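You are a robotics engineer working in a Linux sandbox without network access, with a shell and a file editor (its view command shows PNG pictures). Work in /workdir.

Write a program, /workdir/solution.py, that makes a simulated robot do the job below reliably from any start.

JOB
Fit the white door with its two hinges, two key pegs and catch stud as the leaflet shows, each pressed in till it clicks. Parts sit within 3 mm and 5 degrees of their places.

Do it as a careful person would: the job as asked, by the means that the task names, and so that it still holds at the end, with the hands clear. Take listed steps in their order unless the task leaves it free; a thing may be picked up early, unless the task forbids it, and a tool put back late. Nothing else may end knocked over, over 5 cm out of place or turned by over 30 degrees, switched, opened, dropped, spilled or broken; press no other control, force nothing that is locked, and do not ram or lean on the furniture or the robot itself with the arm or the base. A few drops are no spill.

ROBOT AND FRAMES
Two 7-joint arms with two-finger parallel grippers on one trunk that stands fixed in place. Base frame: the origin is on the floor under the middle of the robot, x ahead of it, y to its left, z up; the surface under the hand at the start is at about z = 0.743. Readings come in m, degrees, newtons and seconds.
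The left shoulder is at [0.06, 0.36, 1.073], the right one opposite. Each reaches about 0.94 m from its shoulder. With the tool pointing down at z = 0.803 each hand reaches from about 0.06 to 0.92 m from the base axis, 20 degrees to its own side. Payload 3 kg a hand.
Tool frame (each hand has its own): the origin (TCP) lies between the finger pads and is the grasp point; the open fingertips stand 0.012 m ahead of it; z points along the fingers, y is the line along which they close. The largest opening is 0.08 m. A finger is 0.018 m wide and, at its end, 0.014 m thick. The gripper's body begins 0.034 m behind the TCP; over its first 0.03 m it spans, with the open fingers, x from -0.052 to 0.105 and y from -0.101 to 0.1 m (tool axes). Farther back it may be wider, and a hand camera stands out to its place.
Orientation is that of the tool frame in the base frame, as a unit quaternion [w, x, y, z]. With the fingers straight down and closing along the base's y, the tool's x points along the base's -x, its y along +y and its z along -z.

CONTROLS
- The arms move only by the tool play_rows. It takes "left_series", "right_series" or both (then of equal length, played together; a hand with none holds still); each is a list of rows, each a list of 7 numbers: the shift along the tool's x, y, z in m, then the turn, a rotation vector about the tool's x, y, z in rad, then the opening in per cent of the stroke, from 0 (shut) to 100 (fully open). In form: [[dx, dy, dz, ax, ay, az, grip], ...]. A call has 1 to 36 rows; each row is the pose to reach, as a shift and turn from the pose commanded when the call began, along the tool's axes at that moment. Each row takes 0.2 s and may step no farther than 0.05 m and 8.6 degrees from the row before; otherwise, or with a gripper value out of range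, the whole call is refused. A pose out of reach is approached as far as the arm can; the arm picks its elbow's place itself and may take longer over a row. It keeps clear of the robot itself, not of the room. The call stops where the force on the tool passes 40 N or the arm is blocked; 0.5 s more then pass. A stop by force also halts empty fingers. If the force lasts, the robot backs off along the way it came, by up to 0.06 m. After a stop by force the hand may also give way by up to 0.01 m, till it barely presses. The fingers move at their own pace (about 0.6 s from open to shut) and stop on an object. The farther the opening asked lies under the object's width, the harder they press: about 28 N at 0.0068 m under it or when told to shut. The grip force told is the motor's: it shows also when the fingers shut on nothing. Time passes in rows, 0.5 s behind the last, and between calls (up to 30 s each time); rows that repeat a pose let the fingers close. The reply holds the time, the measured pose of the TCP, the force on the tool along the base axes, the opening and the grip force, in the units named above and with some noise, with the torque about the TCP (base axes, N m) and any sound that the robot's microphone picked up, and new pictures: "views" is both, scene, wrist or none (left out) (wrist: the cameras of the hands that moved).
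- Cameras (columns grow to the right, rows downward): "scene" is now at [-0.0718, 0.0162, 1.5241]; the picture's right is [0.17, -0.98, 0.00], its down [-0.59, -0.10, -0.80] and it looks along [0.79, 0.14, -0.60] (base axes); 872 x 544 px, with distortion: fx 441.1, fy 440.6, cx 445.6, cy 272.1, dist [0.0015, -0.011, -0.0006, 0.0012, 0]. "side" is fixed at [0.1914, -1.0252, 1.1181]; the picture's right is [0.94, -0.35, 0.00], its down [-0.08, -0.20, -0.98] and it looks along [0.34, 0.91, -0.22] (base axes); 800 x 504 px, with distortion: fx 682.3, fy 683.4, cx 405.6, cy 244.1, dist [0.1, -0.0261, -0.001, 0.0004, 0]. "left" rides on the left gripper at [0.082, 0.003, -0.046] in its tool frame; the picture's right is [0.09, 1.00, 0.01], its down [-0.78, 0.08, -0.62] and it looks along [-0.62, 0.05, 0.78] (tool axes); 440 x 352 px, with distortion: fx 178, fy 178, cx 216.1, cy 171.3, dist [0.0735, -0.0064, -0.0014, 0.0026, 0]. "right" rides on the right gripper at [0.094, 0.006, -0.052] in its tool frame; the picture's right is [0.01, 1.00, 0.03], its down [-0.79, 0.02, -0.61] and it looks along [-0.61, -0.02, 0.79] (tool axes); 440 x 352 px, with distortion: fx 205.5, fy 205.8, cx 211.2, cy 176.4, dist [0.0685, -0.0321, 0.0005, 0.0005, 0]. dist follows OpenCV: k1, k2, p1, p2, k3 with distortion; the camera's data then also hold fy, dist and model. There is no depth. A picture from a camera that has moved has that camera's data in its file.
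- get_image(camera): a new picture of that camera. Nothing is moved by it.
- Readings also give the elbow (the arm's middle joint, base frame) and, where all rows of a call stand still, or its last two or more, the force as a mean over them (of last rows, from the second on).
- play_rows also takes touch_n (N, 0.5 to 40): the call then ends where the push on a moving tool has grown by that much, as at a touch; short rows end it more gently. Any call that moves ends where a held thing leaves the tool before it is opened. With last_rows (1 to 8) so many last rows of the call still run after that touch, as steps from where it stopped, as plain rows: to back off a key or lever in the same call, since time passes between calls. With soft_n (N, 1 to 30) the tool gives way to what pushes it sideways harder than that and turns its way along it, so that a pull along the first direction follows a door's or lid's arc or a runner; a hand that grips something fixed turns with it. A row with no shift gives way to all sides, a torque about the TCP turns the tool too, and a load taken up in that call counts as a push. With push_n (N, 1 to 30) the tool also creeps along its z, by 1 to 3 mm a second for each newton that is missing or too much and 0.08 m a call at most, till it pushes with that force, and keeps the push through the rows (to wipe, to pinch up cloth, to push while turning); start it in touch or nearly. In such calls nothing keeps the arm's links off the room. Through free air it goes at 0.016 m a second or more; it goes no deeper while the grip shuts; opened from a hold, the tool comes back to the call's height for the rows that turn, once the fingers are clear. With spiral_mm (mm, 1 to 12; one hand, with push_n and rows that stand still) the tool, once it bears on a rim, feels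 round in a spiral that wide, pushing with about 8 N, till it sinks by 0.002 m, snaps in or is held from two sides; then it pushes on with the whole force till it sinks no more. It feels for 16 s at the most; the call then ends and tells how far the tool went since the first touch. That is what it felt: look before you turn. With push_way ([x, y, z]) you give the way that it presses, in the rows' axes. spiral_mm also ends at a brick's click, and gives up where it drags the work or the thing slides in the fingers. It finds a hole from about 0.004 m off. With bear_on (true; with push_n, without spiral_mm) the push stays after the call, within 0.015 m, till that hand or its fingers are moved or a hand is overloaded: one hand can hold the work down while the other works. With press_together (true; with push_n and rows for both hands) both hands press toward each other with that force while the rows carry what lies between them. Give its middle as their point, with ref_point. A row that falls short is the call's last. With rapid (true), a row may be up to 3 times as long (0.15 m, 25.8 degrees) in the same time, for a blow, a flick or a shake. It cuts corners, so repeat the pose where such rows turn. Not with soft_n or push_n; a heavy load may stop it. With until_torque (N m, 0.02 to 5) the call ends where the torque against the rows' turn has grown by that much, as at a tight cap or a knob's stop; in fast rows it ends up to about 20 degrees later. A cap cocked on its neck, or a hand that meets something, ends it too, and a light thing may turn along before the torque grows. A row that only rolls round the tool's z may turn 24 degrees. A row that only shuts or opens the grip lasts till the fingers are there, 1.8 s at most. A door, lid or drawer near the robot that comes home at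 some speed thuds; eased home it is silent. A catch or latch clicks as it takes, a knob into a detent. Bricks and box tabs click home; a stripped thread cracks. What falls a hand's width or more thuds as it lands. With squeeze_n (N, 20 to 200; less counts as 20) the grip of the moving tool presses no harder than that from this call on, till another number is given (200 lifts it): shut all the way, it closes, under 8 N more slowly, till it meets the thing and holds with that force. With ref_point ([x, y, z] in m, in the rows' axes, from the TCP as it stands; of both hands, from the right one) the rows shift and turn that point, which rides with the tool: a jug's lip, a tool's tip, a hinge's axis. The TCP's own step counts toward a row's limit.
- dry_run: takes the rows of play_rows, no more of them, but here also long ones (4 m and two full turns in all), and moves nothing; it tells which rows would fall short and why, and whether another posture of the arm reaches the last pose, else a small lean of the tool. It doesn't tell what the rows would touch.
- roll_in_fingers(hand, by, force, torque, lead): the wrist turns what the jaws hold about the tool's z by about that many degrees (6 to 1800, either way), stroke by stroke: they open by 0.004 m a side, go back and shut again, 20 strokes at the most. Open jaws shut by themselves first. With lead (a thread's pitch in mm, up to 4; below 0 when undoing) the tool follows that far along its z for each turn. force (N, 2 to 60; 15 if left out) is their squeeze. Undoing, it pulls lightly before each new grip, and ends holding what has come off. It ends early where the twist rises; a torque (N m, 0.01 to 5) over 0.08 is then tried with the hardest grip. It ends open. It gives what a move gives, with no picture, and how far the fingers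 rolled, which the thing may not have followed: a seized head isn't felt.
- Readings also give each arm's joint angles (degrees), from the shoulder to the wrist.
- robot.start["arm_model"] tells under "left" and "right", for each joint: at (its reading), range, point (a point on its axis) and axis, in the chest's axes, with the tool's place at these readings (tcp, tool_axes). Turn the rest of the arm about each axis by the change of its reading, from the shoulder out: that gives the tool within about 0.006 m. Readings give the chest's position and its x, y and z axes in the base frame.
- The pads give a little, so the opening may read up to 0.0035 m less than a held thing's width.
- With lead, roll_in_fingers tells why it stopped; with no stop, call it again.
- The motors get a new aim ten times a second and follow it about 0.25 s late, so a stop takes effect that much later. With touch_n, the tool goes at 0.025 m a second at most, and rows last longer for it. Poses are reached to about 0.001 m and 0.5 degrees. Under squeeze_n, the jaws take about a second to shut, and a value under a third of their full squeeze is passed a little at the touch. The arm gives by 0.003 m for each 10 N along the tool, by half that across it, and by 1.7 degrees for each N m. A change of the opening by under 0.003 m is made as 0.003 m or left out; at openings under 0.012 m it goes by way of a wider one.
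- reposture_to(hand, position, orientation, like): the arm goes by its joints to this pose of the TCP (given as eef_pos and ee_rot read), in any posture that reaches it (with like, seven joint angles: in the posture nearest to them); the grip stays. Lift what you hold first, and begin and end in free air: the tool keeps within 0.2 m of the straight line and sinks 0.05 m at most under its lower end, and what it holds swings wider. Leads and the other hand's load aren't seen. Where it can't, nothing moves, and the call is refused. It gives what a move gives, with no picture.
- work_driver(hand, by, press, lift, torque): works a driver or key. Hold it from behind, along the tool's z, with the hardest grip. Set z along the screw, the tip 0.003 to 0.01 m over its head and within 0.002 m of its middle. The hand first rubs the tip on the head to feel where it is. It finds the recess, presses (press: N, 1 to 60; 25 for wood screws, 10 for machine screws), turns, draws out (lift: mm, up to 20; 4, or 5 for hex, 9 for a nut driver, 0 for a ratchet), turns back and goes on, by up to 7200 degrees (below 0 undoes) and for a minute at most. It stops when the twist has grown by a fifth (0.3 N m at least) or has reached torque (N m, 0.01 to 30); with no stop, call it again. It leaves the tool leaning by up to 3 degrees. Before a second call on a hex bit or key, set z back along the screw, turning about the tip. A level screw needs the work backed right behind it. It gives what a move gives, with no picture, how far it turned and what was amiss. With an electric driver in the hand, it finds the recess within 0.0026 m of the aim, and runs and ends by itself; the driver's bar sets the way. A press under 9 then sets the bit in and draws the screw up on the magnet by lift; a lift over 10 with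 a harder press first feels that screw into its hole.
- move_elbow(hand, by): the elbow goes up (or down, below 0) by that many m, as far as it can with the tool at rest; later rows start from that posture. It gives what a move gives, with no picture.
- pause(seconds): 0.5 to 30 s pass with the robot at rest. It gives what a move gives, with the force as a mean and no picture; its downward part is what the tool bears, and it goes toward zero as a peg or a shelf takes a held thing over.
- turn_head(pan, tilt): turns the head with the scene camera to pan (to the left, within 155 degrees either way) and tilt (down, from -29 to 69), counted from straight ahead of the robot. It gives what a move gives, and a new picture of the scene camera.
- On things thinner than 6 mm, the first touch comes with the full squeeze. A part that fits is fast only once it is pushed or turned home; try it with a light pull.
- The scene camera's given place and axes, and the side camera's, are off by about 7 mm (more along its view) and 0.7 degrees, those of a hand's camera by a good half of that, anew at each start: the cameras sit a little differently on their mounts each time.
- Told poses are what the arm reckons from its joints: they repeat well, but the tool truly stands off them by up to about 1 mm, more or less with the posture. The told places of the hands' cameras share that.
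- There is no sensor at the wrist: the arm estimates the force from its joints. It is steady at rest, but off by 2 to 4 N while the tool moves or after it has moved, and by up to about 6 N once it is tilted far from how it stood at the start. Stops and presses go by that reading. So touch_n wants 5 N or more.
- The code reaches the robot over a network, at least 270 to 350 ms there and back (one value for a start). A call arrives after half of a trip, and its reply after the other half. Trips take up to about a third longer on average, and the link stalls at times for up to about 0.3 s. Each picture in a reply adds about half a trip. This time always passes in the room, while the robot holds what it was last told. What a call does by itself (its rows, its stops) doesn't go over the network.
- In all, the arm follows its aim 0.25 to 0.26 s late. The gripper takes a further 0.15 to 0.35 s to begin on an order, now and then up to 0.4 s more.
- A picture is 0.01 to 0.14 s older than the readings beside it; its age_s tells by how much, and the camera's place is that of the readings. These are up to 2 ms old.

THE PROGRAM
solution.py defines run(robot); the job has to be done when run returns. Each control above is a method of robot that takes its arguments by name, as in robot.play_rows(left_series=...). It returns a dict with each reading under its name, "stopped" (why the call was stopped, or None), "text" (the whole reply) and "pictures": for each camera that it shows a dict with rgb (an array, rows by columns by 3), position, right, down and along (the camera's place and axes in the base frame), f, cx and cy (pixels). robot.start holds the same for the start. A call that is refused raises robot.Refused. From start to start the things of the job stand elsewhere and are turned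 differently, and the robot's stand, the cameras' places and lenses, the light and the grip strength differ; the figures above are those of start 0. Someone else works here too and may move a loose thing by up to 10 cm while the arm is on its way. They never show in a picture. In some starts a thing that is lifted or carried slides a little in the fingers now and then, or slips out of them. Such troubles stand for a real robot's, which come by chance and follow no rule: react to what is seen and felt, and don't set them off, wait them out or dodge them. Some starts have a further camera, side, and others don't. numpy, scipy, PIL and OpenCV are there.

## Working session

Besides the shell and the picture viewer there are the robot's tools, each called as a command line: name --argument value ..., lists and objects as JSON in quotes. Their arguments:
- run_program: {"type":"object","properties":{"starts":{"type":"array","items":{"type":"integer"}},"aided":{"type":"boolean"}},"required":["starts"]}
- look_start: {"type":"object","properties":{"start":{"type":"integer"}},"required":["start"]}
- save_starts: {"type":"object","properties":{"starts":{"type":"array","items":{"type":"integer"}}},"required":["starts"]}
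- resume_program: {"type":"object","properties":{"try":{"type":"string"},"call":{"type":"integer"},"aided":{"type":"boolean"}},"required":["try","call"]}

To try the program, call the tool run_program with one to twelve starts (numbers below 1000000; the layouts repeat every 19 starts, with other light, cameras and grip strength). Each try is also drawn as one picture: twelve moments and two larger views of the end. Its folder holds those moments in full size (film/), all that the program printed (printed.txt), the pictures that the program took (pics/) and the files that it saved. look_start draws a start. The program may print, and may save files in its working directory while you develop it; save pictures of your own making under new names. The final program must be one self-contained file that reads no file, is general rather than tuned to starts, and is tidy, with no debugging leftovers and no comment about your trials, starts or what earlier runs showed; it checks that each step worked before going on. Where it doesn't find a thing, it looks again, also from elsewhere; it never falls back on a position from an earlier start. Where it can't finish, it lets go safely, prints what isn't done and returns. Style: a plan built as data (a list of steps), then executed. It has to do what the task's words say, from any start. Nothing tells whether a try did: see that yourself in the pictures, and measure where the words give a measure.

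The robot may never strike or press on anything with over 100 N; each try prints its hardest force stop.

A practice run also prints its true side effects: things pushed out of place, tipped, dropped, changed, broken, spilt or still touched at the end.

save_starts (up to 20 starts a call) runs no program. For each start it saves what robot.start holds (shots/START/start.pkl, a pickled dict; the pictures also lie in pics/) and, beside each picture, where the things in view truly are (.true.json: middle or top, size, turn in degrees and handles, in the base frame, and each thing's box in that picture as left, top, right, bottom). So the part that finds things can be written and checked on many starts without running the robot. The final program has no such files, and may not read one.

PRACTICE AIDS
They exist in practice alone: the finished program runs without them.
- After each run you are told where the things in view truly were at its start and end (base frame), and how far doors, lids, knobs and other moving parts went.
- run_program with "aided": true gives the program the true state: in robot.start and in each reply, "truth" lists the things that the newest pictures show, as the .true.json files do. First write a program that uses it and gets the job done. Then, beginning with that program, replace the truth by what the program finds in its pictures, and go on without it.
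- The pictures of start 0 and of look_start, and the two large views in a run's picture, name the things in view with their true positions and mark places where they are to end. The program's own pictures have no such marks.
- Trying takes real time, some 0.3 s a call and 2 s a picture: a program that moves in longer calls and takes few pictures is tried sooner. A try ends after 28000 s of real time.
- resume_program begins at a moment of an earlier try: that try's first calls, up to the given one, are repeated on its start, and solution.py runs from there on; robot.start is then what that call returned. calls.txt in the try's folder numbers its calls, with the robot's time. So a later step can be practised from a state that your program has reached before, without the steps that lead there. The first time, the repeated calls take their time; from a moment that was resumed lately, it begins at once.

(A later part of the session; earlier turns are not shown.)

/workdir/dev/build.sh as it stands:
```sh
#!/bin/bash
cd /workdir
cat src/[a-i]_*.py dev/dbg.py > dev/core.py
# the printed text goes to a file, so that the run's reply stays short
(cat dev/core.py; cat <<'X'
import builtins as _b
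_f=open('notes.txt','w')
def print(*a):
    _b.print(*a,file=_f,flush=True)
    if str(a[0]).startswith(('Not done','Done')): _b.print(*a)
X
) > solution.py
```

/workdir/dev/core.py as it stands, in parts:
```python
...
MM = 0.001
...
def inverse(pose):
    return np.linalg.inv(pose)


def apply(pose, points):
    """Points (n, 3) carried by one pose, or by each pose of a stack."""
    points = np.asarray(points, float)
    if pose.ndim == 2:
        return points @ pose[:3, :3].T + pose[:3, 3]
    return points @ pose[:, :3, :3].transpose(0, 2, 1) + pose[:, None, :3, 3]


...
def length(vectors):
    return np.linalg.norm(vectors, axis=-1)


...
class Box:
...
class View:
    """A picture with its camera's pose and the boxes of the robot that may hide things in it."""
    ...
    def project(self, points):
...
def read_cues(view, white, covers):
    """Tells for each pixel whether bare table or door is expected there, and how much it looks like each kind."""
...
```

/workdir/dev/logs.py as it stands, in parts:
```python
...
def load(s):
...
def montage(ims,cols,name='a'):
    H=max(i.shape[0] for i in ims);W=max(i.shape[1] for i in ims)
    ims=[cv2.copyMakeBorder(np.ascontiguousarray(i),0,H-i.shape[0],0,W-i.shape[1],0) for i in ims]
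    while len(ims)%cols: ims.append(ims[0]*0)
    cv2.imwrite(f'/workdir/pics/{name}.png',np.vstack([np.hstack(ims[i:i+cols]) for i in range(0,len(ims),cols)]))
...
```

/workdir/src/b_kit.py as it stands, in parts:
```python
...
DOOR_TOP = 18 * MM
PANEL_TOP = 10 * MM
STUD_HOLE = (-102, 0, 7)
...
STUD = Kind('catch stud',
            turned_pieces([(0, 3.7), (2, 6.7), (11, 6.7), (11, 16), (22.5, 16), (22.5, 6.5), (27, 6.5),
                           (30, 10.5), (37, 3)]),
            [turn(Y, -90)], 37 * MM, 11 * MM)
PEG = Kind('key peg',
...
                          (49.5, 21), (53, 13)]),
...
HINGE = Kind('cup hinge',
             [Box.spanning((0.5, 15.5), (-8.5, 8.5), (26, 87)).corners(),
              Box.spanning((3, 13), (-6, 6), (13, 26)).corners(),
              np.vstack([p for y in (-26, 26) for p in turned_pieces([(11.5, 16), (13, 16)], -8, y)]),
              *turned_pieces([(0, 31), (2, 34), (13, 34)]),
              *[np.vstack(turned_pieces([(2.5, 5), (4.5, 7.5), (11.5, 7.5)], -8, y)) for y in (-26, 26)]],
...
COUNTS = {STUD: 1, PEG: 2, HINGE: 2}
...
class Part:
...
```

```bash
cd /workdir; sed -i 's/^PANEL_TOP = 10/PANEL_TOP = 12/' src/b_kit.py; dev/build.sh; cd dev; cat > sv.py <<'EOF'
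from logs import *
import sys
K={k.name:k for k in COUNTS}
def surveys(run):
    for f in sorted(glob.glob(f'/workdir/runs/{run}/sv.pkl')):
        last=None
        for n,d in enumerate(pickle.load(open(f,'rb'))):
            key=sorted(tuple(np.round(t['centre'],2)) for t in d['truth'] if t['name'] in K)
            if key==last: continue
            last=key
            vs=[]
            for pic,pose,sc,w in d['views']:
                v=View(pic,pose,[Box(*b) for b in sc]); v.white=w; vs.append(v)
            fitted=[Part(K[n_],p) for n_,p in d['fitted']]
            tr=[(K[t['name']],apply(inverse(d['bench']),t['centre']),t['tilt']) for t in d['truth'] if t['name'] in K]
            tr=[t for t in tr if not any(length(t[1]-p.middle)<0.006 for p in fitted)]
            tr=[t for i,t in enumerate(tr) if not any(length(t[1]-u[1])<0.004 for u in tr[:i])]
            yield f.split('/')[-2],n,vs,fitted,tr
if __name__=='__main__':
    ims=[]
    for run,n,vs,fitted,tr in surveys('012_start[0135]'):
        on=[t for t in tr if t[0] is HINGE and abs(t[1][1])<0.2]
        if not on: continue
        print(run,n,[((t[1]/MM).round(),t[2]) for t in on])
        for t in on[:1]:
            for v in sorted(vs,key=lambda v:length(v.eye-t[1]))[:2]:
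                read_cues(v,v.white,[]); c=v.project(t[1]); r=55; M=np.array([[2,0,2*(r-c[0])],[0,2,2*(r-c[1])]])
                cu=(np.stack([v.cues[k] for k in(STUD,HINGE,PEG)],-1)*v.known[...,None]*255+(1-v.known[...,None])*80).astype(np.uint8)
                ims+=[cv2.warpAffine(np.ascontiguousarray(x),M,(4*r,4*r),flags=cv2.INTER_CUBIC) for x in (v.picture['rgb'][...,::-1],cu)]
    montage(ims[:32],8)
EOF
python sv.py
```

```text
012_start0 3 [(array([ -50., -105.,   55.]), 0)]
012_start0 4 [(array([ -47., -102.,   55.]), 0), (array([-116., -116.,   22.]), 113)]
012_start1 1 [(array([ 1., 92., 21.]), 103)]
012_start1 2 [(array([-4., 86., 43.]), 105), (array([ 0., 93., 21.]), 103)]
012_start3 1 [(array([-22., -87.,  55.]), 0)]
012_start3 2 [(array([ -64., -117.,   32.]), 85), (array([ 44., -33.,  24.]), 98)]
012_start5 1 [(array([-57., -94.,  54.]), 0)]
012_start5 3 [(array([  7., -70.,  27.]), 91), (array([ -55., -146.,   32.]), 84)]
```

View /workdir/pics/a.png

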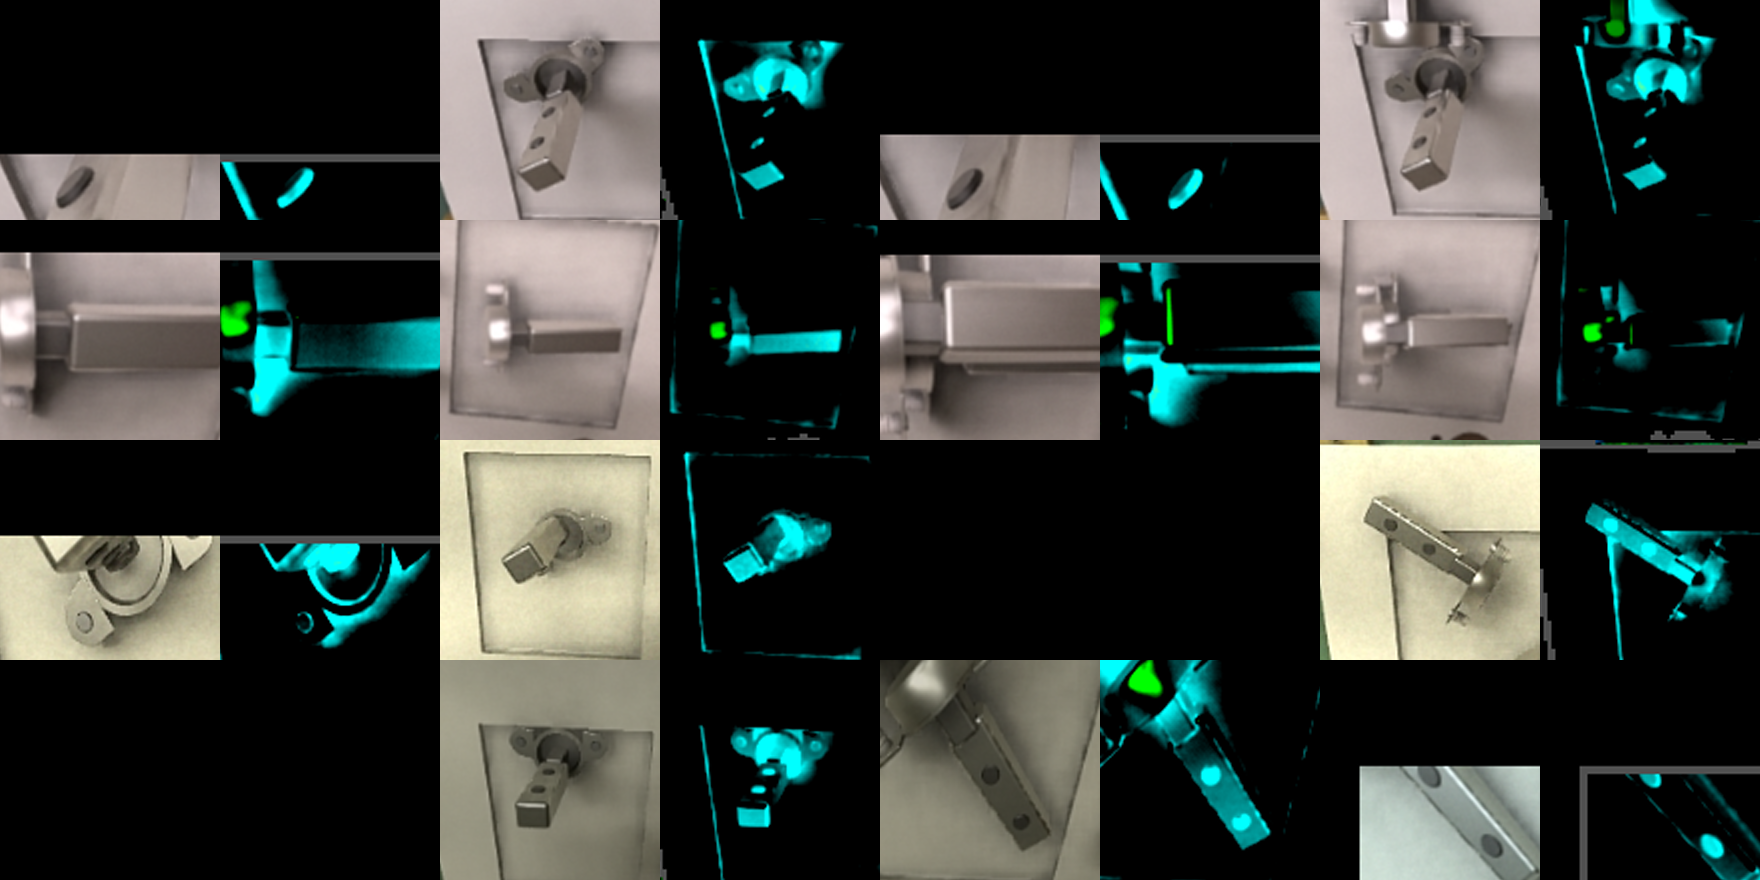

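```bash
cd /workdir && ls -la . src dev && wc -l src/* && cat dev/build.sh && cat src/a_base.py src/b_kit.py
```

```text
.:
total 104
drwxr-xr-x  8 agent agent  4096 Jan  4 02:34 .
drwxr-xr-x 22 root  root   4096 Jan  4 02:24 ..
drwxr-xr-x  2 agent agent  4096 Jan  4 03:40 dev
drwxr-xr-x  2 agent agent  4096 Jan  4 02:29 pics
drwxr-xr-x 36 agent agent  4096 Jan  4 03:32 runs
drwxr-xr-x 41 agent agent  4096 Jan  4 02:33 shots
-rw-r--r--  1 agent agent 68732 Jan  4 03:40 solution.py
drwxr-xr-x  2 agent agent  4096 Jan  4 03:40 src
drwxr-xr-x  3 agent agent  4096 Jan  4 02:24 start0
-rw-r--r--  1 agent agent   861 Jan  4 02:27 tools_list.py

dev:
total 180
drwxr-xr-x 2 agent agent  4096 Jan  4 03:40 .
drwxr-xr-x 8 agent agent  4096 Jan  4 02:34 ..
-rwxr-xr-x 1 agent agent   346 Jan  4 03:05 build.sh
-rw-r--r-- 1 agent agent 68571 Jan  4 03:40 core.py
-rw-r--r-- 1 agent agent  3341 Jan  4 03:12 dbg.py
-rw-r--r-- 1 agent agent  1212 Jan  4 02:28 ex1.py
-rw-r--r-- 1 agent agent  1408 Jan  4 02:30 ex2.py
-rw-r--r-- 1 agent agent  2652 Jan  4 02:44 ex3.py
-rw-r--r-- 1 agent agent  3243 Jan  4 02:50 ex4.py
-rw-r--r-- 1 agent agent  3933 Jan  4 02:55 ex5.py
-rw-r--r-- 1 agent agent 22781 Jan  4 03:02 layouts.pkl
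-rw-r--r-- 1 agent agent  2214 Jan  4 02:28 lib0.py
-rw-r--r-- 1 agent agent  2593 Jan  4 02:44 logs.py
-rw-r--r-- 1 agent agent   673 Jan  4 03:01 mklay.py
-rw-r--r-- 1 agent agent   967 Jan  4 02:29 mont.py
-rw-r--r-- 1 agent agent  2902 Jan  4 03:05 o1.txt
-rw-r--r-- 1 agent agent  3142 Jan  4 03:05 o2.txt
-rw-r--r-- 1 agent agent  1606 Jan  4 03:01 off.py
-rw-r--r-- 1 agent agent   797 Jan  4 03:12 show.py
-rw-r--r-- 1 agent agent  1670 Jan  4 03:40 sv.py
-rw-r--r-- 1 agent agent   704 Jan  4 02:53 t1.py
-rw-r--r-- 1 agent agent   358 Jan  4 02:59 t2.py
-rw-r--r-- 1 agent agent  1602 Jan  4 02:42 t_find.py
-rw-r--r-- 1 agent agent  1487 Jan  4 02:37 util.py

src:
total 96
drwxr-xr-x 2 agent agent  4096 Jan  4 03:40 .
drwxr-xr-x 8 agent agent  4096 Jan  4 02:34 ..
-rw-r--r-- 1 agent agent  4132 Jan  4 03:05 a_base.py
-rw-r--r-- 1 agent agent  4607 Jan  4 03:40 b_kit.py
-rw-r--r-- 1 agent agent 16700 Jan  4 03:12 c_arm.py
-rw-r--r-- 1 agent agent  7975 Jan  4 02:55 d_view.py
-rw-r--r-- 1 agent agent 12825 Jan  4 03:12 e_find.py
-rw-r--r-- 1 agent agent  5180 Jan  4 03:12 f_cell.py
-rw-r--r-- 1 agent agent  6803 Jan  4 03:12 g_grips.py
-rw-r--r-- 1 agent agent  6034 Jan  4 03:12 h_skills.py
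-rw-r--r-- 1 agent agent   974 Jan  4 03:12 i_main.py
  130 src/a_base.py
  110 src/b_kit.py
  322 src/c_arm.py
  175 src/d_view.py
  230 src/e_find.py
  114 src/f_cell.py
  133 src/g_grips.py
  148 src/h_skills.py
   31 src/i_main.py
 1393 total
#!/bin/bash
cd /workdir
cat src/[a-i]_*.py dev/dbg.py > dev/core.py
# the printed text goes to a file, so that the run's reply stays short
(cat dev/core.py; cat <<'X'
import builtins as _b
_f=open('notes.txt','w')
def print(*a):
    _b.print(*a,file=_f,flush=True)
    if str(a[0]).startswith(('Not done','Done')): _b.print(*a)
X
) > solution.py
"""Fits a key cupboard door with its catch stud, two key pegs and two cup hinges.

All work is reckoned in the bench frame, which is measured anew from the door's holes:
its origin is on the table under the door's middle, x points to the hinge side, z up.
A part's own frame has z along its axis, from the end that goes into the door.
"""
import itertools
import re
from dataclasses import dataclass, replace

import cv2
import numpy as np
from scipy import ndimage
from scipy.optimize import least_squares
from scipy.spatial.transform import Rotation

MM = 0.001
X, Y, Z = np.eye(3)


class Trouble(Exception):
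    """A step did not go as planned."""


# ---------------------------------------------------------------- geometry

def shift(x=0.0, y=0.0, z=0.0):
    pose = np.eye(4)
    pose[:3, 3] = x, y, z
    return pose


def turn(axis, degrees):
    pose = np.eye(4)
    pose[:3, :3] = cv2.Rodrigues(np.asarray(axis, float) * np.radians(degrees))[0]
    return pose


def nudge(six):
    """The pose made of a shift in mm and a rotation vector in degrees."""
    pose = turn(six[3:], 1.0)
    pose[:3, 3] = np.asarray(six[:3]) * MM
    return pose


def inverse(pose):
    return np.linalg.inv(pose)


def apply(pose, points):
    """Points (n, 3) carried by one pose, or by each pose of a stack."""
    points = np.asarray(points, float)
    if pose.ndim == 2:
        return points @ pose[:3, :3].T + pose[:3, 3]
    return points @ pose[:, :3, :3].transpose(0, 2, 1) + pose[:, None, :3, 3]


def rotvec(pose):
    return Rotation.from_matrix(pose[..., :3, :3]).as_rotvec()


def length(vectors):
    return np.linalg.norm(vectors, axis=-1)


def heading(vector):
    return np.degrees(np.arctan2(vector[1], vector[0]))


def angle_between(a, b):
    return np.degrees(np.arccos(np.clip(np.dot(a, b) / (length(a) * length(b)), -1, 1)))


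def gap(a, b):
    """Distance in m and angle in degrees between two poses."""
    return length(a[:3, 3] - b[:3, 3]), np.degrees(length(rotvec(inverse(a) @ b)))


@dataclass
class Box:
    pose: np.ndarray
    half: np.ndarray

    @staticmethod
    def spanning(xs, ys, zs):
        """The box between the given bounds in mm."""
        bounds = np.array([xs, ys, zs], float) * MM
        return Box(shift(*bounds.mean(1)), np.ptp(bounds, axis=1) / 2)

    def moved(self, pose):
        return Box(pose @ self.pose, self.half)

    def grown(self, by):
        return Box(self.pose, self.half + by)

    def corners(self):
        return apply(self.pose, np.array(list(itertools.product((-1, 1), repeat=3))) * self.half)

    def skin(self, spacing):
        """Points that cover the box's surface."""
        ticks = [np.linspace(-1, 1, int(np.ceil(2 * h / spacing)) + 1) for h in self.half]
        grid = np.array(list(itertools.product(*ticks)))
        return apply(self.pose, grid[np.abs(grid).max(1) == 1] * self.half)

    def distance(self, points):
        out = np.abs((points - self.pose[:3, 3]) @ self.pose[:3, :3]) - self.half
        deepest = np.maximum(np.maximum(out[..., 0], out[..., 1]), out[..., 2])
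        out = np.maximum(out, 0)
        return np.sqrt(np.einsum('...i,...i', out, out)) + np.minimum(deepest, 0)

    def hides(self, eye, points):
        """Which of the points lie in or behind the box as seen from the eye."""
        start = (eye - self.pose[:3, 3]) @ self.pose[:3, :3]
        way = (points - eye) @ self.pose[:3, :3] + 1e-12
        a, b = (-self.half - start) / way, (self.half - start) / way
        enters, leaves = np.minimum(a, b).max(-1), np.maximum(a, b).min(-1)
        return (enters < leaves) & (enters < 1) & (leaves > 0)


def clearance(points, boxes, radii=0.0, cap=0.05):
    """For each set of spheres (sets, n, 3), its least distance from the boxes, up to the cap."""
    least = np.full(len(points), cap)
    middle = points.mean(1)
    reach = (length(points - middle[:, None]) + radii).max(1)
    for box in boxes:
        near = np.flatnonzero(box.distance(middle) - reach < least)
        if len(near):
            least[near] = np.minimum(least[near], (box.distance(points[near]) - radii).min(1))
    return least


# ---------------------------------------------------------------- the door, its bench and the fittings

DOOR_TOP = 18 * MM
PANEL_TOP = 12 * MM
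STUD_HOLE = (-102, 0, 7)
PEG_HOLES = [(35, 0, 10), (-35, 0, 10)]
CUP_HOLES = [(102.5, -130, 35), (102.5, 130, 35)]
DOWEL_HOLES = [(x - 8, y + side, 8) for x, y, _ in CUP_HOLES for side in (-26, 26)]
HOLES = np.array([STUD_HOLE, *PEG_HOLES, *CUP_HOLES, *DOWEL_HOLES]) * MM

TABLE_HEIGHT = 0.743
TABLE_FRONT = -0.2
TABLE = Box.spanning((-205, 600), (-1500, 520), (-60, 0))
WORK_AREA = Box.spanning((-205, 300), (-500, 500), (0, 40))
DOOR = Box.spanning((-125, 125), (-200, 200), (0, 18))
PANELS = Box.spanning((-125, 125), (-200, 200), (0, PANEL_TOP / MM))
RAILS = ([Box.spanning(xs, (-200, 200), (0, 18)) for xs in ((-125, -75), (75, 125))]
         + [Box.spanning((-125, 125), ys, (0, 18)) for ys in ((-200, -150), (-28, 28), (150, 200))])
JIG = ([Box.spanning((86 * a, 141 * a), (161 * b, 216 * b), (0, 11.5)) for a in (-1, 1) for b in (-1, 1)]
       + [Box.spanning((-75, 75), (-312, -268), (0, 18))])
ROOM = [Box.spanning((-1500, 900), (490, 900), (-700, 1500)),
        Box.spanning((420, 900), (-1500, 900), (-700, 1500)),
        Box.spanning((-150, 600), (-1500, -640), (0, 200)),
        Box.spanning((120, 600), (-1500, -560), (0, 320))]

LEAFLET_LEAN = 27
LEAFLET = Box.spanning((0, 150), (-210, 210), (0, 297)).moved(turn(Y, LEAFLET_LEAN))


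def turned_pieces(profile, x=0.0, y=0.0):
    """The convex pieces of a round body with the given (height, diameter) profile in mm."""
    angles = np.linspace(0, 2 * np.pi, 20, endpoint=False)
    rings = [np.stack([x + d / 2 * np.cos(angles), y + d / 2 * np.sin(angles), z + 0 * angles], 1) * MM
             for z, d in profile]
    return [np.vstack(pair) for pair in zip(rings, rings[1:]) if pair[0][0, 2] != pair[1][0, 2]]


@dataclass(eq=False)
class Kind:
    """A kind of fitting. Its rests are the poses in which it can stay on a level top, the usual one first."""
    name: str
    pieces: list
    rests: list
    tall: float
    sunk: float
    creased: bool = False

    def __post_init__(self):
        self.points = np.vstack(self.pieces)
        self.middle = np.array([0, 0, self.tall / 2])
        self.boxes = [Box(shift(*(p.min(0) + p.max(0)) / 2), np.ptp(p, axis=0) / 2) for p in self.pieces]
        centred = [rest @ shift(*-self.middle) for rest in self.rests]
        self.rests = [shift(z=-apply(rest, self.points)[:, 2].min()) @ rest for rest in centred]

    def resting(self, x, y, yaw, rest=0):
        return shift(x, y, floor_at(x, y)) @ turn(Z, yaw) @ self.rests[rest]

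    def seat(self, hole):
        return shift(hole[0] * MM, hole[1] * MM, DOOR_TOP - self.sunk)


def floor_at(x, y):
    """Height of what lies under that place."""
    tops = [box.pose[2, 3] + box.half[2] for box in (PANELS, *RAILS, *JIG)
            if box.distance(np.array([x, y, MM])) < 0]
    return max(tops, default=0.0)


STUD = Kind('catch stud',
            turned_pieces([(0, 3.7), (2, 6.7), (11, 6.7), (11, 16), (22.5, 16), (22.5, 6.5), (27, 6.5),
                           (30, 10.5), (37, 3)]),
            [turn(Y, -90)], 37 * MM, 11 * MM)
PEG = Kind('key peg',
           turned_pieces([(0, 6), (2.5, 9.7), (12, 9.7), (12, 18), (15, 18), (21, 13), (41, 13), (46, 21),
                          (49.5, 21), (53, 13)]),
           [turn(Y, -87.3), turn(Y, 180)], 53 * MM, 12 * MM)
HINGE = Kind('cup hinge',
             [Box.spanning((0.5, 15.5), (-8.5, 8.5), (26, 87)).corners(),
              Box.spanning((3, 13), (-6, 6), (13, 26)).corners(),
              np.vstack([p for y in (-26, 26) for p in turned_pieces([(11.5, 16), (13, 16)], -8, y)]),
              *turned_pieces([(0, 31), (2, 34), (13, 34)]),
              *[np.vstack(turned_pieces([(2.5, 5), (4.5, 7.5), (11.5, 7.5)], -8, y)) for y in (-26, 26)]],
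             [turn(Y, -102), np.eye(4), turn(Z, 180) @ turn(Y, 91)], 87 * MM, 11.5 * MM, creased=True)
COUNTS = {STUD: 1, PEG: 2, HINGE: 2}


@dataclass(eq=False)
class Part:
    kind: Kind
    pose: np.ndarray
    rest: int = 0
    score: float = 0.0

    @property
    def middle(self):
        return apply(self.pose, self.kind.middle)

    def boxes(self):
        return [box.moved(self.pose) for box in self.kind.boxes]


    def skin(self):
        return np.vstack([box.skin(0.01) for box in self.boxes()])


def strayed(part, other):
    """How far apart the ends of two placings of a part are."""
    ends = [[0, 0, 0], [0, 0, part.kind.tall]] + [[0, 0.03, 0]] * (part.kind is HINGE)
    return length(apply(part.pose, ends) - apply(other.pose, ends)).max()
```

```bash
cd /workdir && cat src/c_arm.py
```

```text
# ---------------------------------------------------------------- the arms

STROKE = 0.08
FINGERTIP = 12 * MM
PAD_MIDDLE = 3 * MM
FLOOR_GAP = 1.3 * MM
SNUG = 0.4 * MM
HOVER = 0.045
TOUCH = 7
HAND_BODY = [Box.spanning((-21, 21), (-102, 102), (-50, -34)),
             Box.spanning((-31, 31), (-104, 104), (-145, -50)),
             Box.spanning((-52, -25), (-17, 17), (-85, -47))]
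HAND_CAMERA = [Box.spanning((-12, 12), (-13, 13), (-12, 12)).moved(shift(0.0935, 0, -0.0675) @ turn(Y, -35)),
               Box.spanning((0, 60), (-6, 6), (-5, 5)).moved(shift(0.03, 0, -0.095) @ turn(Y, -22))]
HAND_SKIN = np.vstack([box.skin(0.016) for box in HAND_BODY + HAND_CAMERA])
HAND_SKIN = HAND_SKIN[np.min([box.distance(HAND_SKIN) for box in HAND_BODY], axis=0) > -MM]
DOWN = np.diag([-1.0, 1.0, -1.0, 1.0])
EASY_POSTURE = (15.0, 30.0, 0.0, 100.0, 0.0, 50.0, -45.0)
SWIVELS = (0.0, -30.0, 30.0, -60.0, 60.0)


def finger_boxes(opening):
    inner = opening / MM / 2
    return [box for s in (-1, 1) for box in (
        Box.spanning((-9, 9), (s * inner, s * (inner + 14)), (-7, 12)),
        Box.spanning((-10.5, 10.5), (s * (inner + 4), s * (inner + 20)), (-17, -7)),
        Box.spanning((-10.5, 10.5), (s * (inner + 2), s * (inner + 27)), (-34, -17)))]


FINGER_SKINS = [np.vstack([box.skin(0.011 if k else 0.005) for k, box in enumerate(finger)])
                for finger in (finger_boxes(0)[:3], finger_boxes(0)[3:])]


def attitude(yaw, tilt=0.0, lean=0.0):
    """Fingers down, turned by yaw; tilt swings them away from the camera, lean sideways."""
    return turn(Z, yaw) @ turn(X, lean) @ turn(Y, -tilt) @ DOWN


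def from_above(pose):
    return [shift(z=HOVER) @ pose, pose]


@dataclass(eq=False)
class Reach:
    """Tool poses to go through: freely to the first, then in straight lines, with the fingers so far open."""
    cost: float
    way: list
    opening: float
    note: object = None
    posture: np.ndarray = None


class Arm:
    """One arm: its kinematics, what it may bump into, and its moves, in the bench frame."""

    def __init__(self, cell, name):
        self.cell, self.name = cell, name
        start = cell.robot.start
        model = start['arm_model'][name]
        self.at, self.limits = np.array(model['at']), np.array(model['range']).T
        self.points, self.axes = np.array(model['point']), np.array(model['axis'])
        self.axes /= length(self.axes)[:, None]
        self.spin = np.array([np.cross(np.eye(3), axis) for axis in self.axes])
        self.chest = shift(*start['chest position'])
        self.chest[:3, :3] = np.transpose(start['chest axes'])
        self.tool = shift(*model['tcp'])
        self.tool[:3, :3] = Rotation.from_matrix(np.transpose(model['tool_axes'])).as_matrix()
        self.side = 1 if name == 'left' else -1
        self.bench = np.eye(4)
        self.lens_fix = np.eye(4)
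        self.opening = STROKE
        self.load = None
        self.white = None
        picture = start['pictures'].get(name) or cell.robot.get_image(camera=name)['pictures'][name]
        self.told_lens = inverse(self.pose) @ told_camera(picture)
        self.home = self.joints

    # readings

    def reading(self, key):
        return self.cell.state[f'{self.name}_{key}']

    @property
    def pose(self):
        pose = shift(*self.reading('eef_pos'))
        pose[:3, :3] = Rotation.from_quat(np.roll(self.reading('ee_rot'), -1)).as_matrix()
        return inverse(self.bench) @ pose

    @property
    def joints(self):
        return np.array(self.reading('joint angles'))

    @property
    def force(self):
        return self.bench[:3, :3].T @ self.reading('ft_force')

    @property
    def lens(self):
        return self.told_lens @ self.lens_fix

    @property
    def other(self):
        return self.cell.arms['right' if self.name == 'left' else 'left']

    @property
    def shoulder(self):
        return apply(inverse(self.bench) @ self.chest, self.points[0])

    # kinematics

    def chain(self, joints):
        """For each posture the tool's pose, and a point and the axis of each joint."""
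        angles = np.radians(np.atleast_2d(joints) - self.at)[..., None, None]
        turns = np.eye(3) + np.sin(angles) * self.spin + (1 - np.cos(angles)) * (self.spin @ self.spin)
        root = inverse(self.bench) @ self.chest
        count = len(angles)
        rotation, offset = np.tile(root[:3, :3], (count, 1, 1)), np.tile(root[:3, 3], (count, 1))
        points, axes = np.empty((2, count, 7, 3))
        for j in range(7):
            points[:, j], axes[:, j] = rotation @ self.points[j] + offset, rotation @ self.axes[j]
            rotation = rotation @ turns[:, j]
            offset = points[:, j] - rotation @ self.points[j]
        poses = np.tile(np.eye(4), (count, 1, 1))
        poses[:, :3, :3], poses[:, :3, 3] = rotation, offset
        return poses @ self.tool, points, axes

    def solve(self, goals, joints, rounds=12, swivel=None):
        """Postures for the goals and how far they keep from the joints' ends (below 0: no solution)."""
        joints = np.array(joints, float)
        low, high = self.limits[0] + 4, self.limits[1] - 4
        low[3] = 36
        for k in range(rounds + 1):
            poses, points, axes = self.chain(joints)
            miss = np.hstack([goals[:, :3, 3] - poses[:, :3, 3], 0.3 * rotvec(
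                goals[:, :3, :3] @ poses[:, :3, :3].transpose(0, 2, 1))])
            if k == rounds:
                break
            miss *= np.minimum(1, 0.15 / (length(miss) + 1e-9))[:, None]
            rates = np.concatenate([np.cross(axes, poses[:, None, :3, 3] - points), 0.3 * axes], 2)
            pull = np.zeros_like(joints)
            if swivel is not None and k < rounds - 4:
                pull[:, 2] = np.clip(0.5 * np.radians(swivel - joints[:, 2]), -0.3, 0.3)
                miss -= np.einsum('njk,nj->nk', rates, pull)
            gram = rates.transpose(0, 2, 1) @ rates + 2e-4 * np.eye(6)
            step = pull + (rates @ np.linalg.solve(gram, miss[..., None]))[..., 0]
            joints += np.degrees(step * np.minimum(1, 0.6 / (np.abs(step).max(1) + 1e-9))[:, None])
            if swivel is not None:
                middle = self.limits[:, 6].mean()
                joints[:, 6] = (joints[:, 6] - middle + 180) % 360 + middle - 180
            joints[:, :6] = np.clip(joints[:, :6], low[:6], high[:6])
        room = np.minimum(joints - low, high - joints).min(1)
        return joints, np.where(length(miss) < MM, room - 1, -1)

    # collisions

    def links(self, joints):
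        """Spheres that cover the arm's links: centres (n, k, 3) and radii."""
        poses, p, a = self.chain(joints)
        back = -poses[:, :3, 2]
        inward = -self.side * a[:, 5]
        bend = p[:, 5] + self.side * 0.384 * a[:, 4]
        spheres = [(p[:, 1] + s * (p[:, 2] - p[:, 1]), 0.07) for s in (0.4, 0.6, 0.8)]
        spheres += [(p[:, 3] + s * a[:, 3], 0.068) for s in (-0.055, 0, 0.055)]
        spheres += [(bend + s * (p[:, 5] - bend), 0.065) for s in (0.2, 0.4)]
        spheres += [(bend + s * (p[:, 5] - bend) + out * inward, 0.052)
                    for s, out in ((0.55, 0.05), (0.7, 0.075), (0.85, 0.08), (1, 0.08), (1, 0.03), (1, -0.005))]
        spheres += [(poses[:, :3, 3] + s * back, 0.052) for s in (0.14, 0.19, 0.245)]
        spheres += [((poses[:, :3, 3] + 0.207 * back + p[:, 5]) / 2, 0.055)]
        return np.stack([c for c, _ in spheres], 1), np.array([r for _, r in spheres]), poses

    def bulk(self, joints):
        """The links' spheres with coarse ones for the hand."""
        centres, radii, poses = self.links(joints)
        hand = [[0, y, -0.075] for y in (-0.07, -0.025, 0.025, 0.07)] + [[0, y, -0.01] for y in (-0.04, 0, 0.04)]
        hand = apply(poses, np.vstack([hand, HAND_CAMERA[0].pose[:3, 3]]))
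        return np.concatenate([centres, hand], 1), np.r_[radii, [0.055] * 4, [0.028] * 4]

    def screens(self, margin):
        return [box.grown(margin).moved(self.pose) for box in HAND_BODY + finger_boxes(self.reading('width'))]

    @staticmethod
    def hand_room(poses, openings, boxes):
        """Clearance of the fingers and of the hand's body at each pose."""
        spread = poses[:, None, :3, 1] * np.reshape(openings, (-1, 1, 1)) / 2
        fingers = [clearance(apply(poses, skin) + side * spread, boxes) for side, skin in zip((-1, 1), FINGER_SKINS)]
        return np.minimum(*fingers), clearance(apply(poses, HAND_SKIN), boxes, cap=0.03)

    def link_room(self, joints, boxes):
        """Clearance of the links from the boxes and of the whole arm from the other one."""
        centres, radii = self.bulk(joints)
        others, other_radii = self.other.bulk(self.other.joints if self.other.load else self.other.home)
        apart = (length(centres[:, :, None] - others[0]) - radii[:, None] - other_radii).min((1, 2))
        return np.minimum(clearance(centres[:, :-8], boxes, radii[:-8]), apart - 0.015)

    def rate(self, reaches, boxes, margin):
        """Those of the reaches that are feasible, each with its best posture and with its awkwardness added."""
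        ways = np.array([reach.way for reach in reaches])
        wrists = ways[..., :3, 3] - 0.207 * ways[..., :3, 2]
        chosen = np.flatnonzero((length(wrists - self.shoulder).max(1) < 0.81) & (wrists[..., 2].min(1) > 0.07))
        if not len(chosen):
            return []
        openings = np.repeat([reaches[k].opening for k in chosen], ways.shape[1])
        fingers, body = (room.reshape(len(chosen), -1).min(1)
                         for room in self.hand_room(ways[chosen].reshape(-1, 4, 4), openings, boxes))
        clear = (fingers >= margin) & (body >= max(margin, 0.005))
        chosen, cramped = chosen[clear], 60 * np.maximum(0, 0.02 - body[clear])
        if not len(chosen):
            return []
        swivels, ways = np.tile(SWIVELS, len(chosen)), np.repeat(ways[chosen], len(SWIVELS), axis=0)
        postures, room = self.solve(ways[:, 0], np.tile(EASY_POSTURE, (len(ways), 1)), 32, swivels)
        joints, free = postures, self.link_room(postures, boxes)
        for k in range(1, ways.shape[1]):
            joints, more = self.solve(ways[:, k], joints, 8)
            room, free = np.minimum(room, more), np.minimum(free, self.link_room(joints, boxes))
        costs = 0.06 * np.maximum(0, 20 - room) + 40 * np.maximum(0, 0.045 - free) + 0.006 * np.abs(swivels)
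        costs = np.where((room < 0) | (free < 0.012), np.inf, costs).reshape(len(chosen), -1) + cramped[:, None]
        return [replace(reaches[k], cost=reaches[k].cost + row.min(), posture=some[row.argmin()])
                for k, row, some in zip(chosen, costs, postures.reshape(len(chosen), -1, 7)) if row.min() < np.inf]

    def feasible(self, reaches, boxes, margin, enough=None):
        """The feasible reaches, the best first; all of them, or so many as are enough."""
        reaches, found = sorted(reaches, key=lambda reach: reach.cost), []
        for first in range(0, len(reaches), 120):
            if len(found) == enough and reaches[first].cost + 0.5 > found[-1].cost:
                break
            found += self.rate(reaches[first:first + 120], boxes, margin)
            found = sorted(found, key=lambda reach: reach.cost)[:enough]
        return found

    def choose(self, reaches, boxes, margin):
        """The best of the reaches from the present posture."""
        found = self.feasible(reaches, boxes, margin, 5)
        if not found:
            raise Trouble(f'the {self.name} hand cannot get there')
        return min(found, key=self.effort)

    def effort(self, reach):
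        return reach.cost + 0.003 * length(reach.posture - self.joints)

    def way_is_free(self, start, end, boxes):
        """Whether the joints can go straight from one posture to the other, keeping a load on its line."""
        joints = np.linspace(start, end, int(np.abs(end - start).max() / 2.5) + 3)
        poses = self.chain(joints)[0]
        rooms = [self.link_room(joints, boxes), *self.hand_room(poses, self.reading('width'), boxes)]
        if self.load:
            if length(poses[:, :3, 3] - np.linspace(poses[0, :3, 3], poses[-1, :3, 3], len(poses))).max() > 0.04:
                return False
            rooms.append(clearance(apply(poses, self.load.skin()), boxes))
        return all(room.min() >= min(0.015, room[0] - 0.002, room[-1] - 0.002) for room in rooms)

    def route(self, end, boxes):
        """Postures that lead to the given one through free air, as low as may be."""
        start = self.joints
        if self.way_is_free(start, end, boxes):
            return [end]
        first, last = self.chain([start, end])[0][:, :3, 3]
        for height, back in itertools.product((0, 0.03, 0.06, 0.1, 0.16, 0.26), (0, 0.06, 0.14)):
            for shares in ([0.5], [0.15, 0.5, 0.85], [0, 0.25, 0.5, 0.75, 1]):
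                between = start + np.outer(shares, end - start)
                poses = self.chain(between)[0]
                poses[:, :3, 3] = first + np.outer(shares, last - first) + (-back, -0.6 * back * (self.side > 0), height)
                if self.load:
                    poses[:, 0, 3] = np.maximum(poses[:, 0, 3], TABLE_FRONT + 0.08)
                vias, room = self.solve(poses, between, 16)
                stops = [start, *vias, end]
                if room.min() >= 0 and all(self.way_is_free(a, b, boxes) for a, b in zip(stops, stops[1:])):
                    return stops[1:]
        raise Trouble(f'there is no free way for the {self.name} arm')

    # moves

    def travel(self, posture):
        """Goes through free air to the posture; the other arm, if it is idle, makes room first."""
        if not self.other.load and posture is not self.home:
            self.other.park()
        for joints in self.route(posture, self.cell.obstacles()):
            pose = self.bench @ self.chain(joints)[0][0]
            self.cell.call('reposture_to', hand=self.name, position=pose[:3, 3].tolist(), like=joints.tolist(),
                           orientation=np.roll(Rotation.from_matrix(pose[:3, :3]).as_quat(), 1).tolist())
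            if gap(self.bench @ self.pose, pose)[0] > 0.01:
                raise Trouble(f'the {self.name} arm did not get through: {self.cell.state["stopped"]}')

    def park(self):
        if np.abs(self.joints - self.home).max() > 10:
            self.travel(self.home)

    def move(self, goal=None, opening=None, pace=0.02, wait=0, **options):
        """Goes straight to the goal by at most `pace` a row, then waits for so many rows."""
        if opening is not None:
            self.opening = float(np.clip(opening, 0, STROKE))
        step = np.eye(4) if goal is None else inverse(self.pose) @ goal
        whole = np.r_[step[:3, 3], rotvec(step)]
        count = min(36 - wait, int(max(length(whole[:3]) / pace, length(whole[3:]) / 0.1)) + 1)
        rows = [[*(whole * min(1, (k + 1) / count)).tolist(), 100 * self.opening / STROKE]
                for k in range(count + wait)]
        return self.cell.call('play_rows', **{f'{self.name}_series': rows}, **options)

    def lower(self, goal, early, beyond):
        """Feels its way down to the goal, slowly from `early` above it to `beyond` it; tells whether it touched."""
        if self.pose[2, 3] > goal[2, 3] + early:
            if self.move(shift(z=early) @ goal, pace=0.004, touch_n=TOUCH)['stopped']:
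                return True
        return bool(self.move(shift(z=-beyond) @ goal, pace=MM, touch_n=TOUCH - 1)['stopped'])

    def snap(self, margin=0.0015):
        picture = self.move(wait=1, views='wrist')['pictures'][self.name]
        screens = self.screens(margin) + self.other.screens(0.005) + [box.moved(self.other.pose) for box in HAND_CAMERA]
        return View(picture, inverse(self.bench) @ told_camera(picture) @ self.lens_fix, screens)

    def look(self, target, distance, yaw=0.0, tilt=0.0, offset=0.0):
        """Takes a picture of the target, from as near to the wished attitude as is feasible."""
        reaches = []
        aim = apply(self.lens, [0, -np.sin(np.radians(offset)), np.cos(np.radians(offset))]) - self.lens[:3, 3]
        for more, swing, tip, lean in itertools.product((1, 1.2, 1.5), range(-180, 180, 15),
                                                        (-15, 0, 12, 25, 40), (-25, 0, 25)):
            pose = shift(*target) @ attitude(yaw + swing, tilt + tip, lean) @ shift(
                *-(self.lens[:3, 3] + aim * distance * more))
            cost = abs(swing) / 20 + abs(tip) / 12 + abs(lean) / 15 + 6 * (more - 1)
            reaches.append(Reach(cost, [pose], self.reading('width')))
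        self.travel(self.choose(reaches, self.cell.obstacles(), 0.02).posture)
        return self.snap()
```

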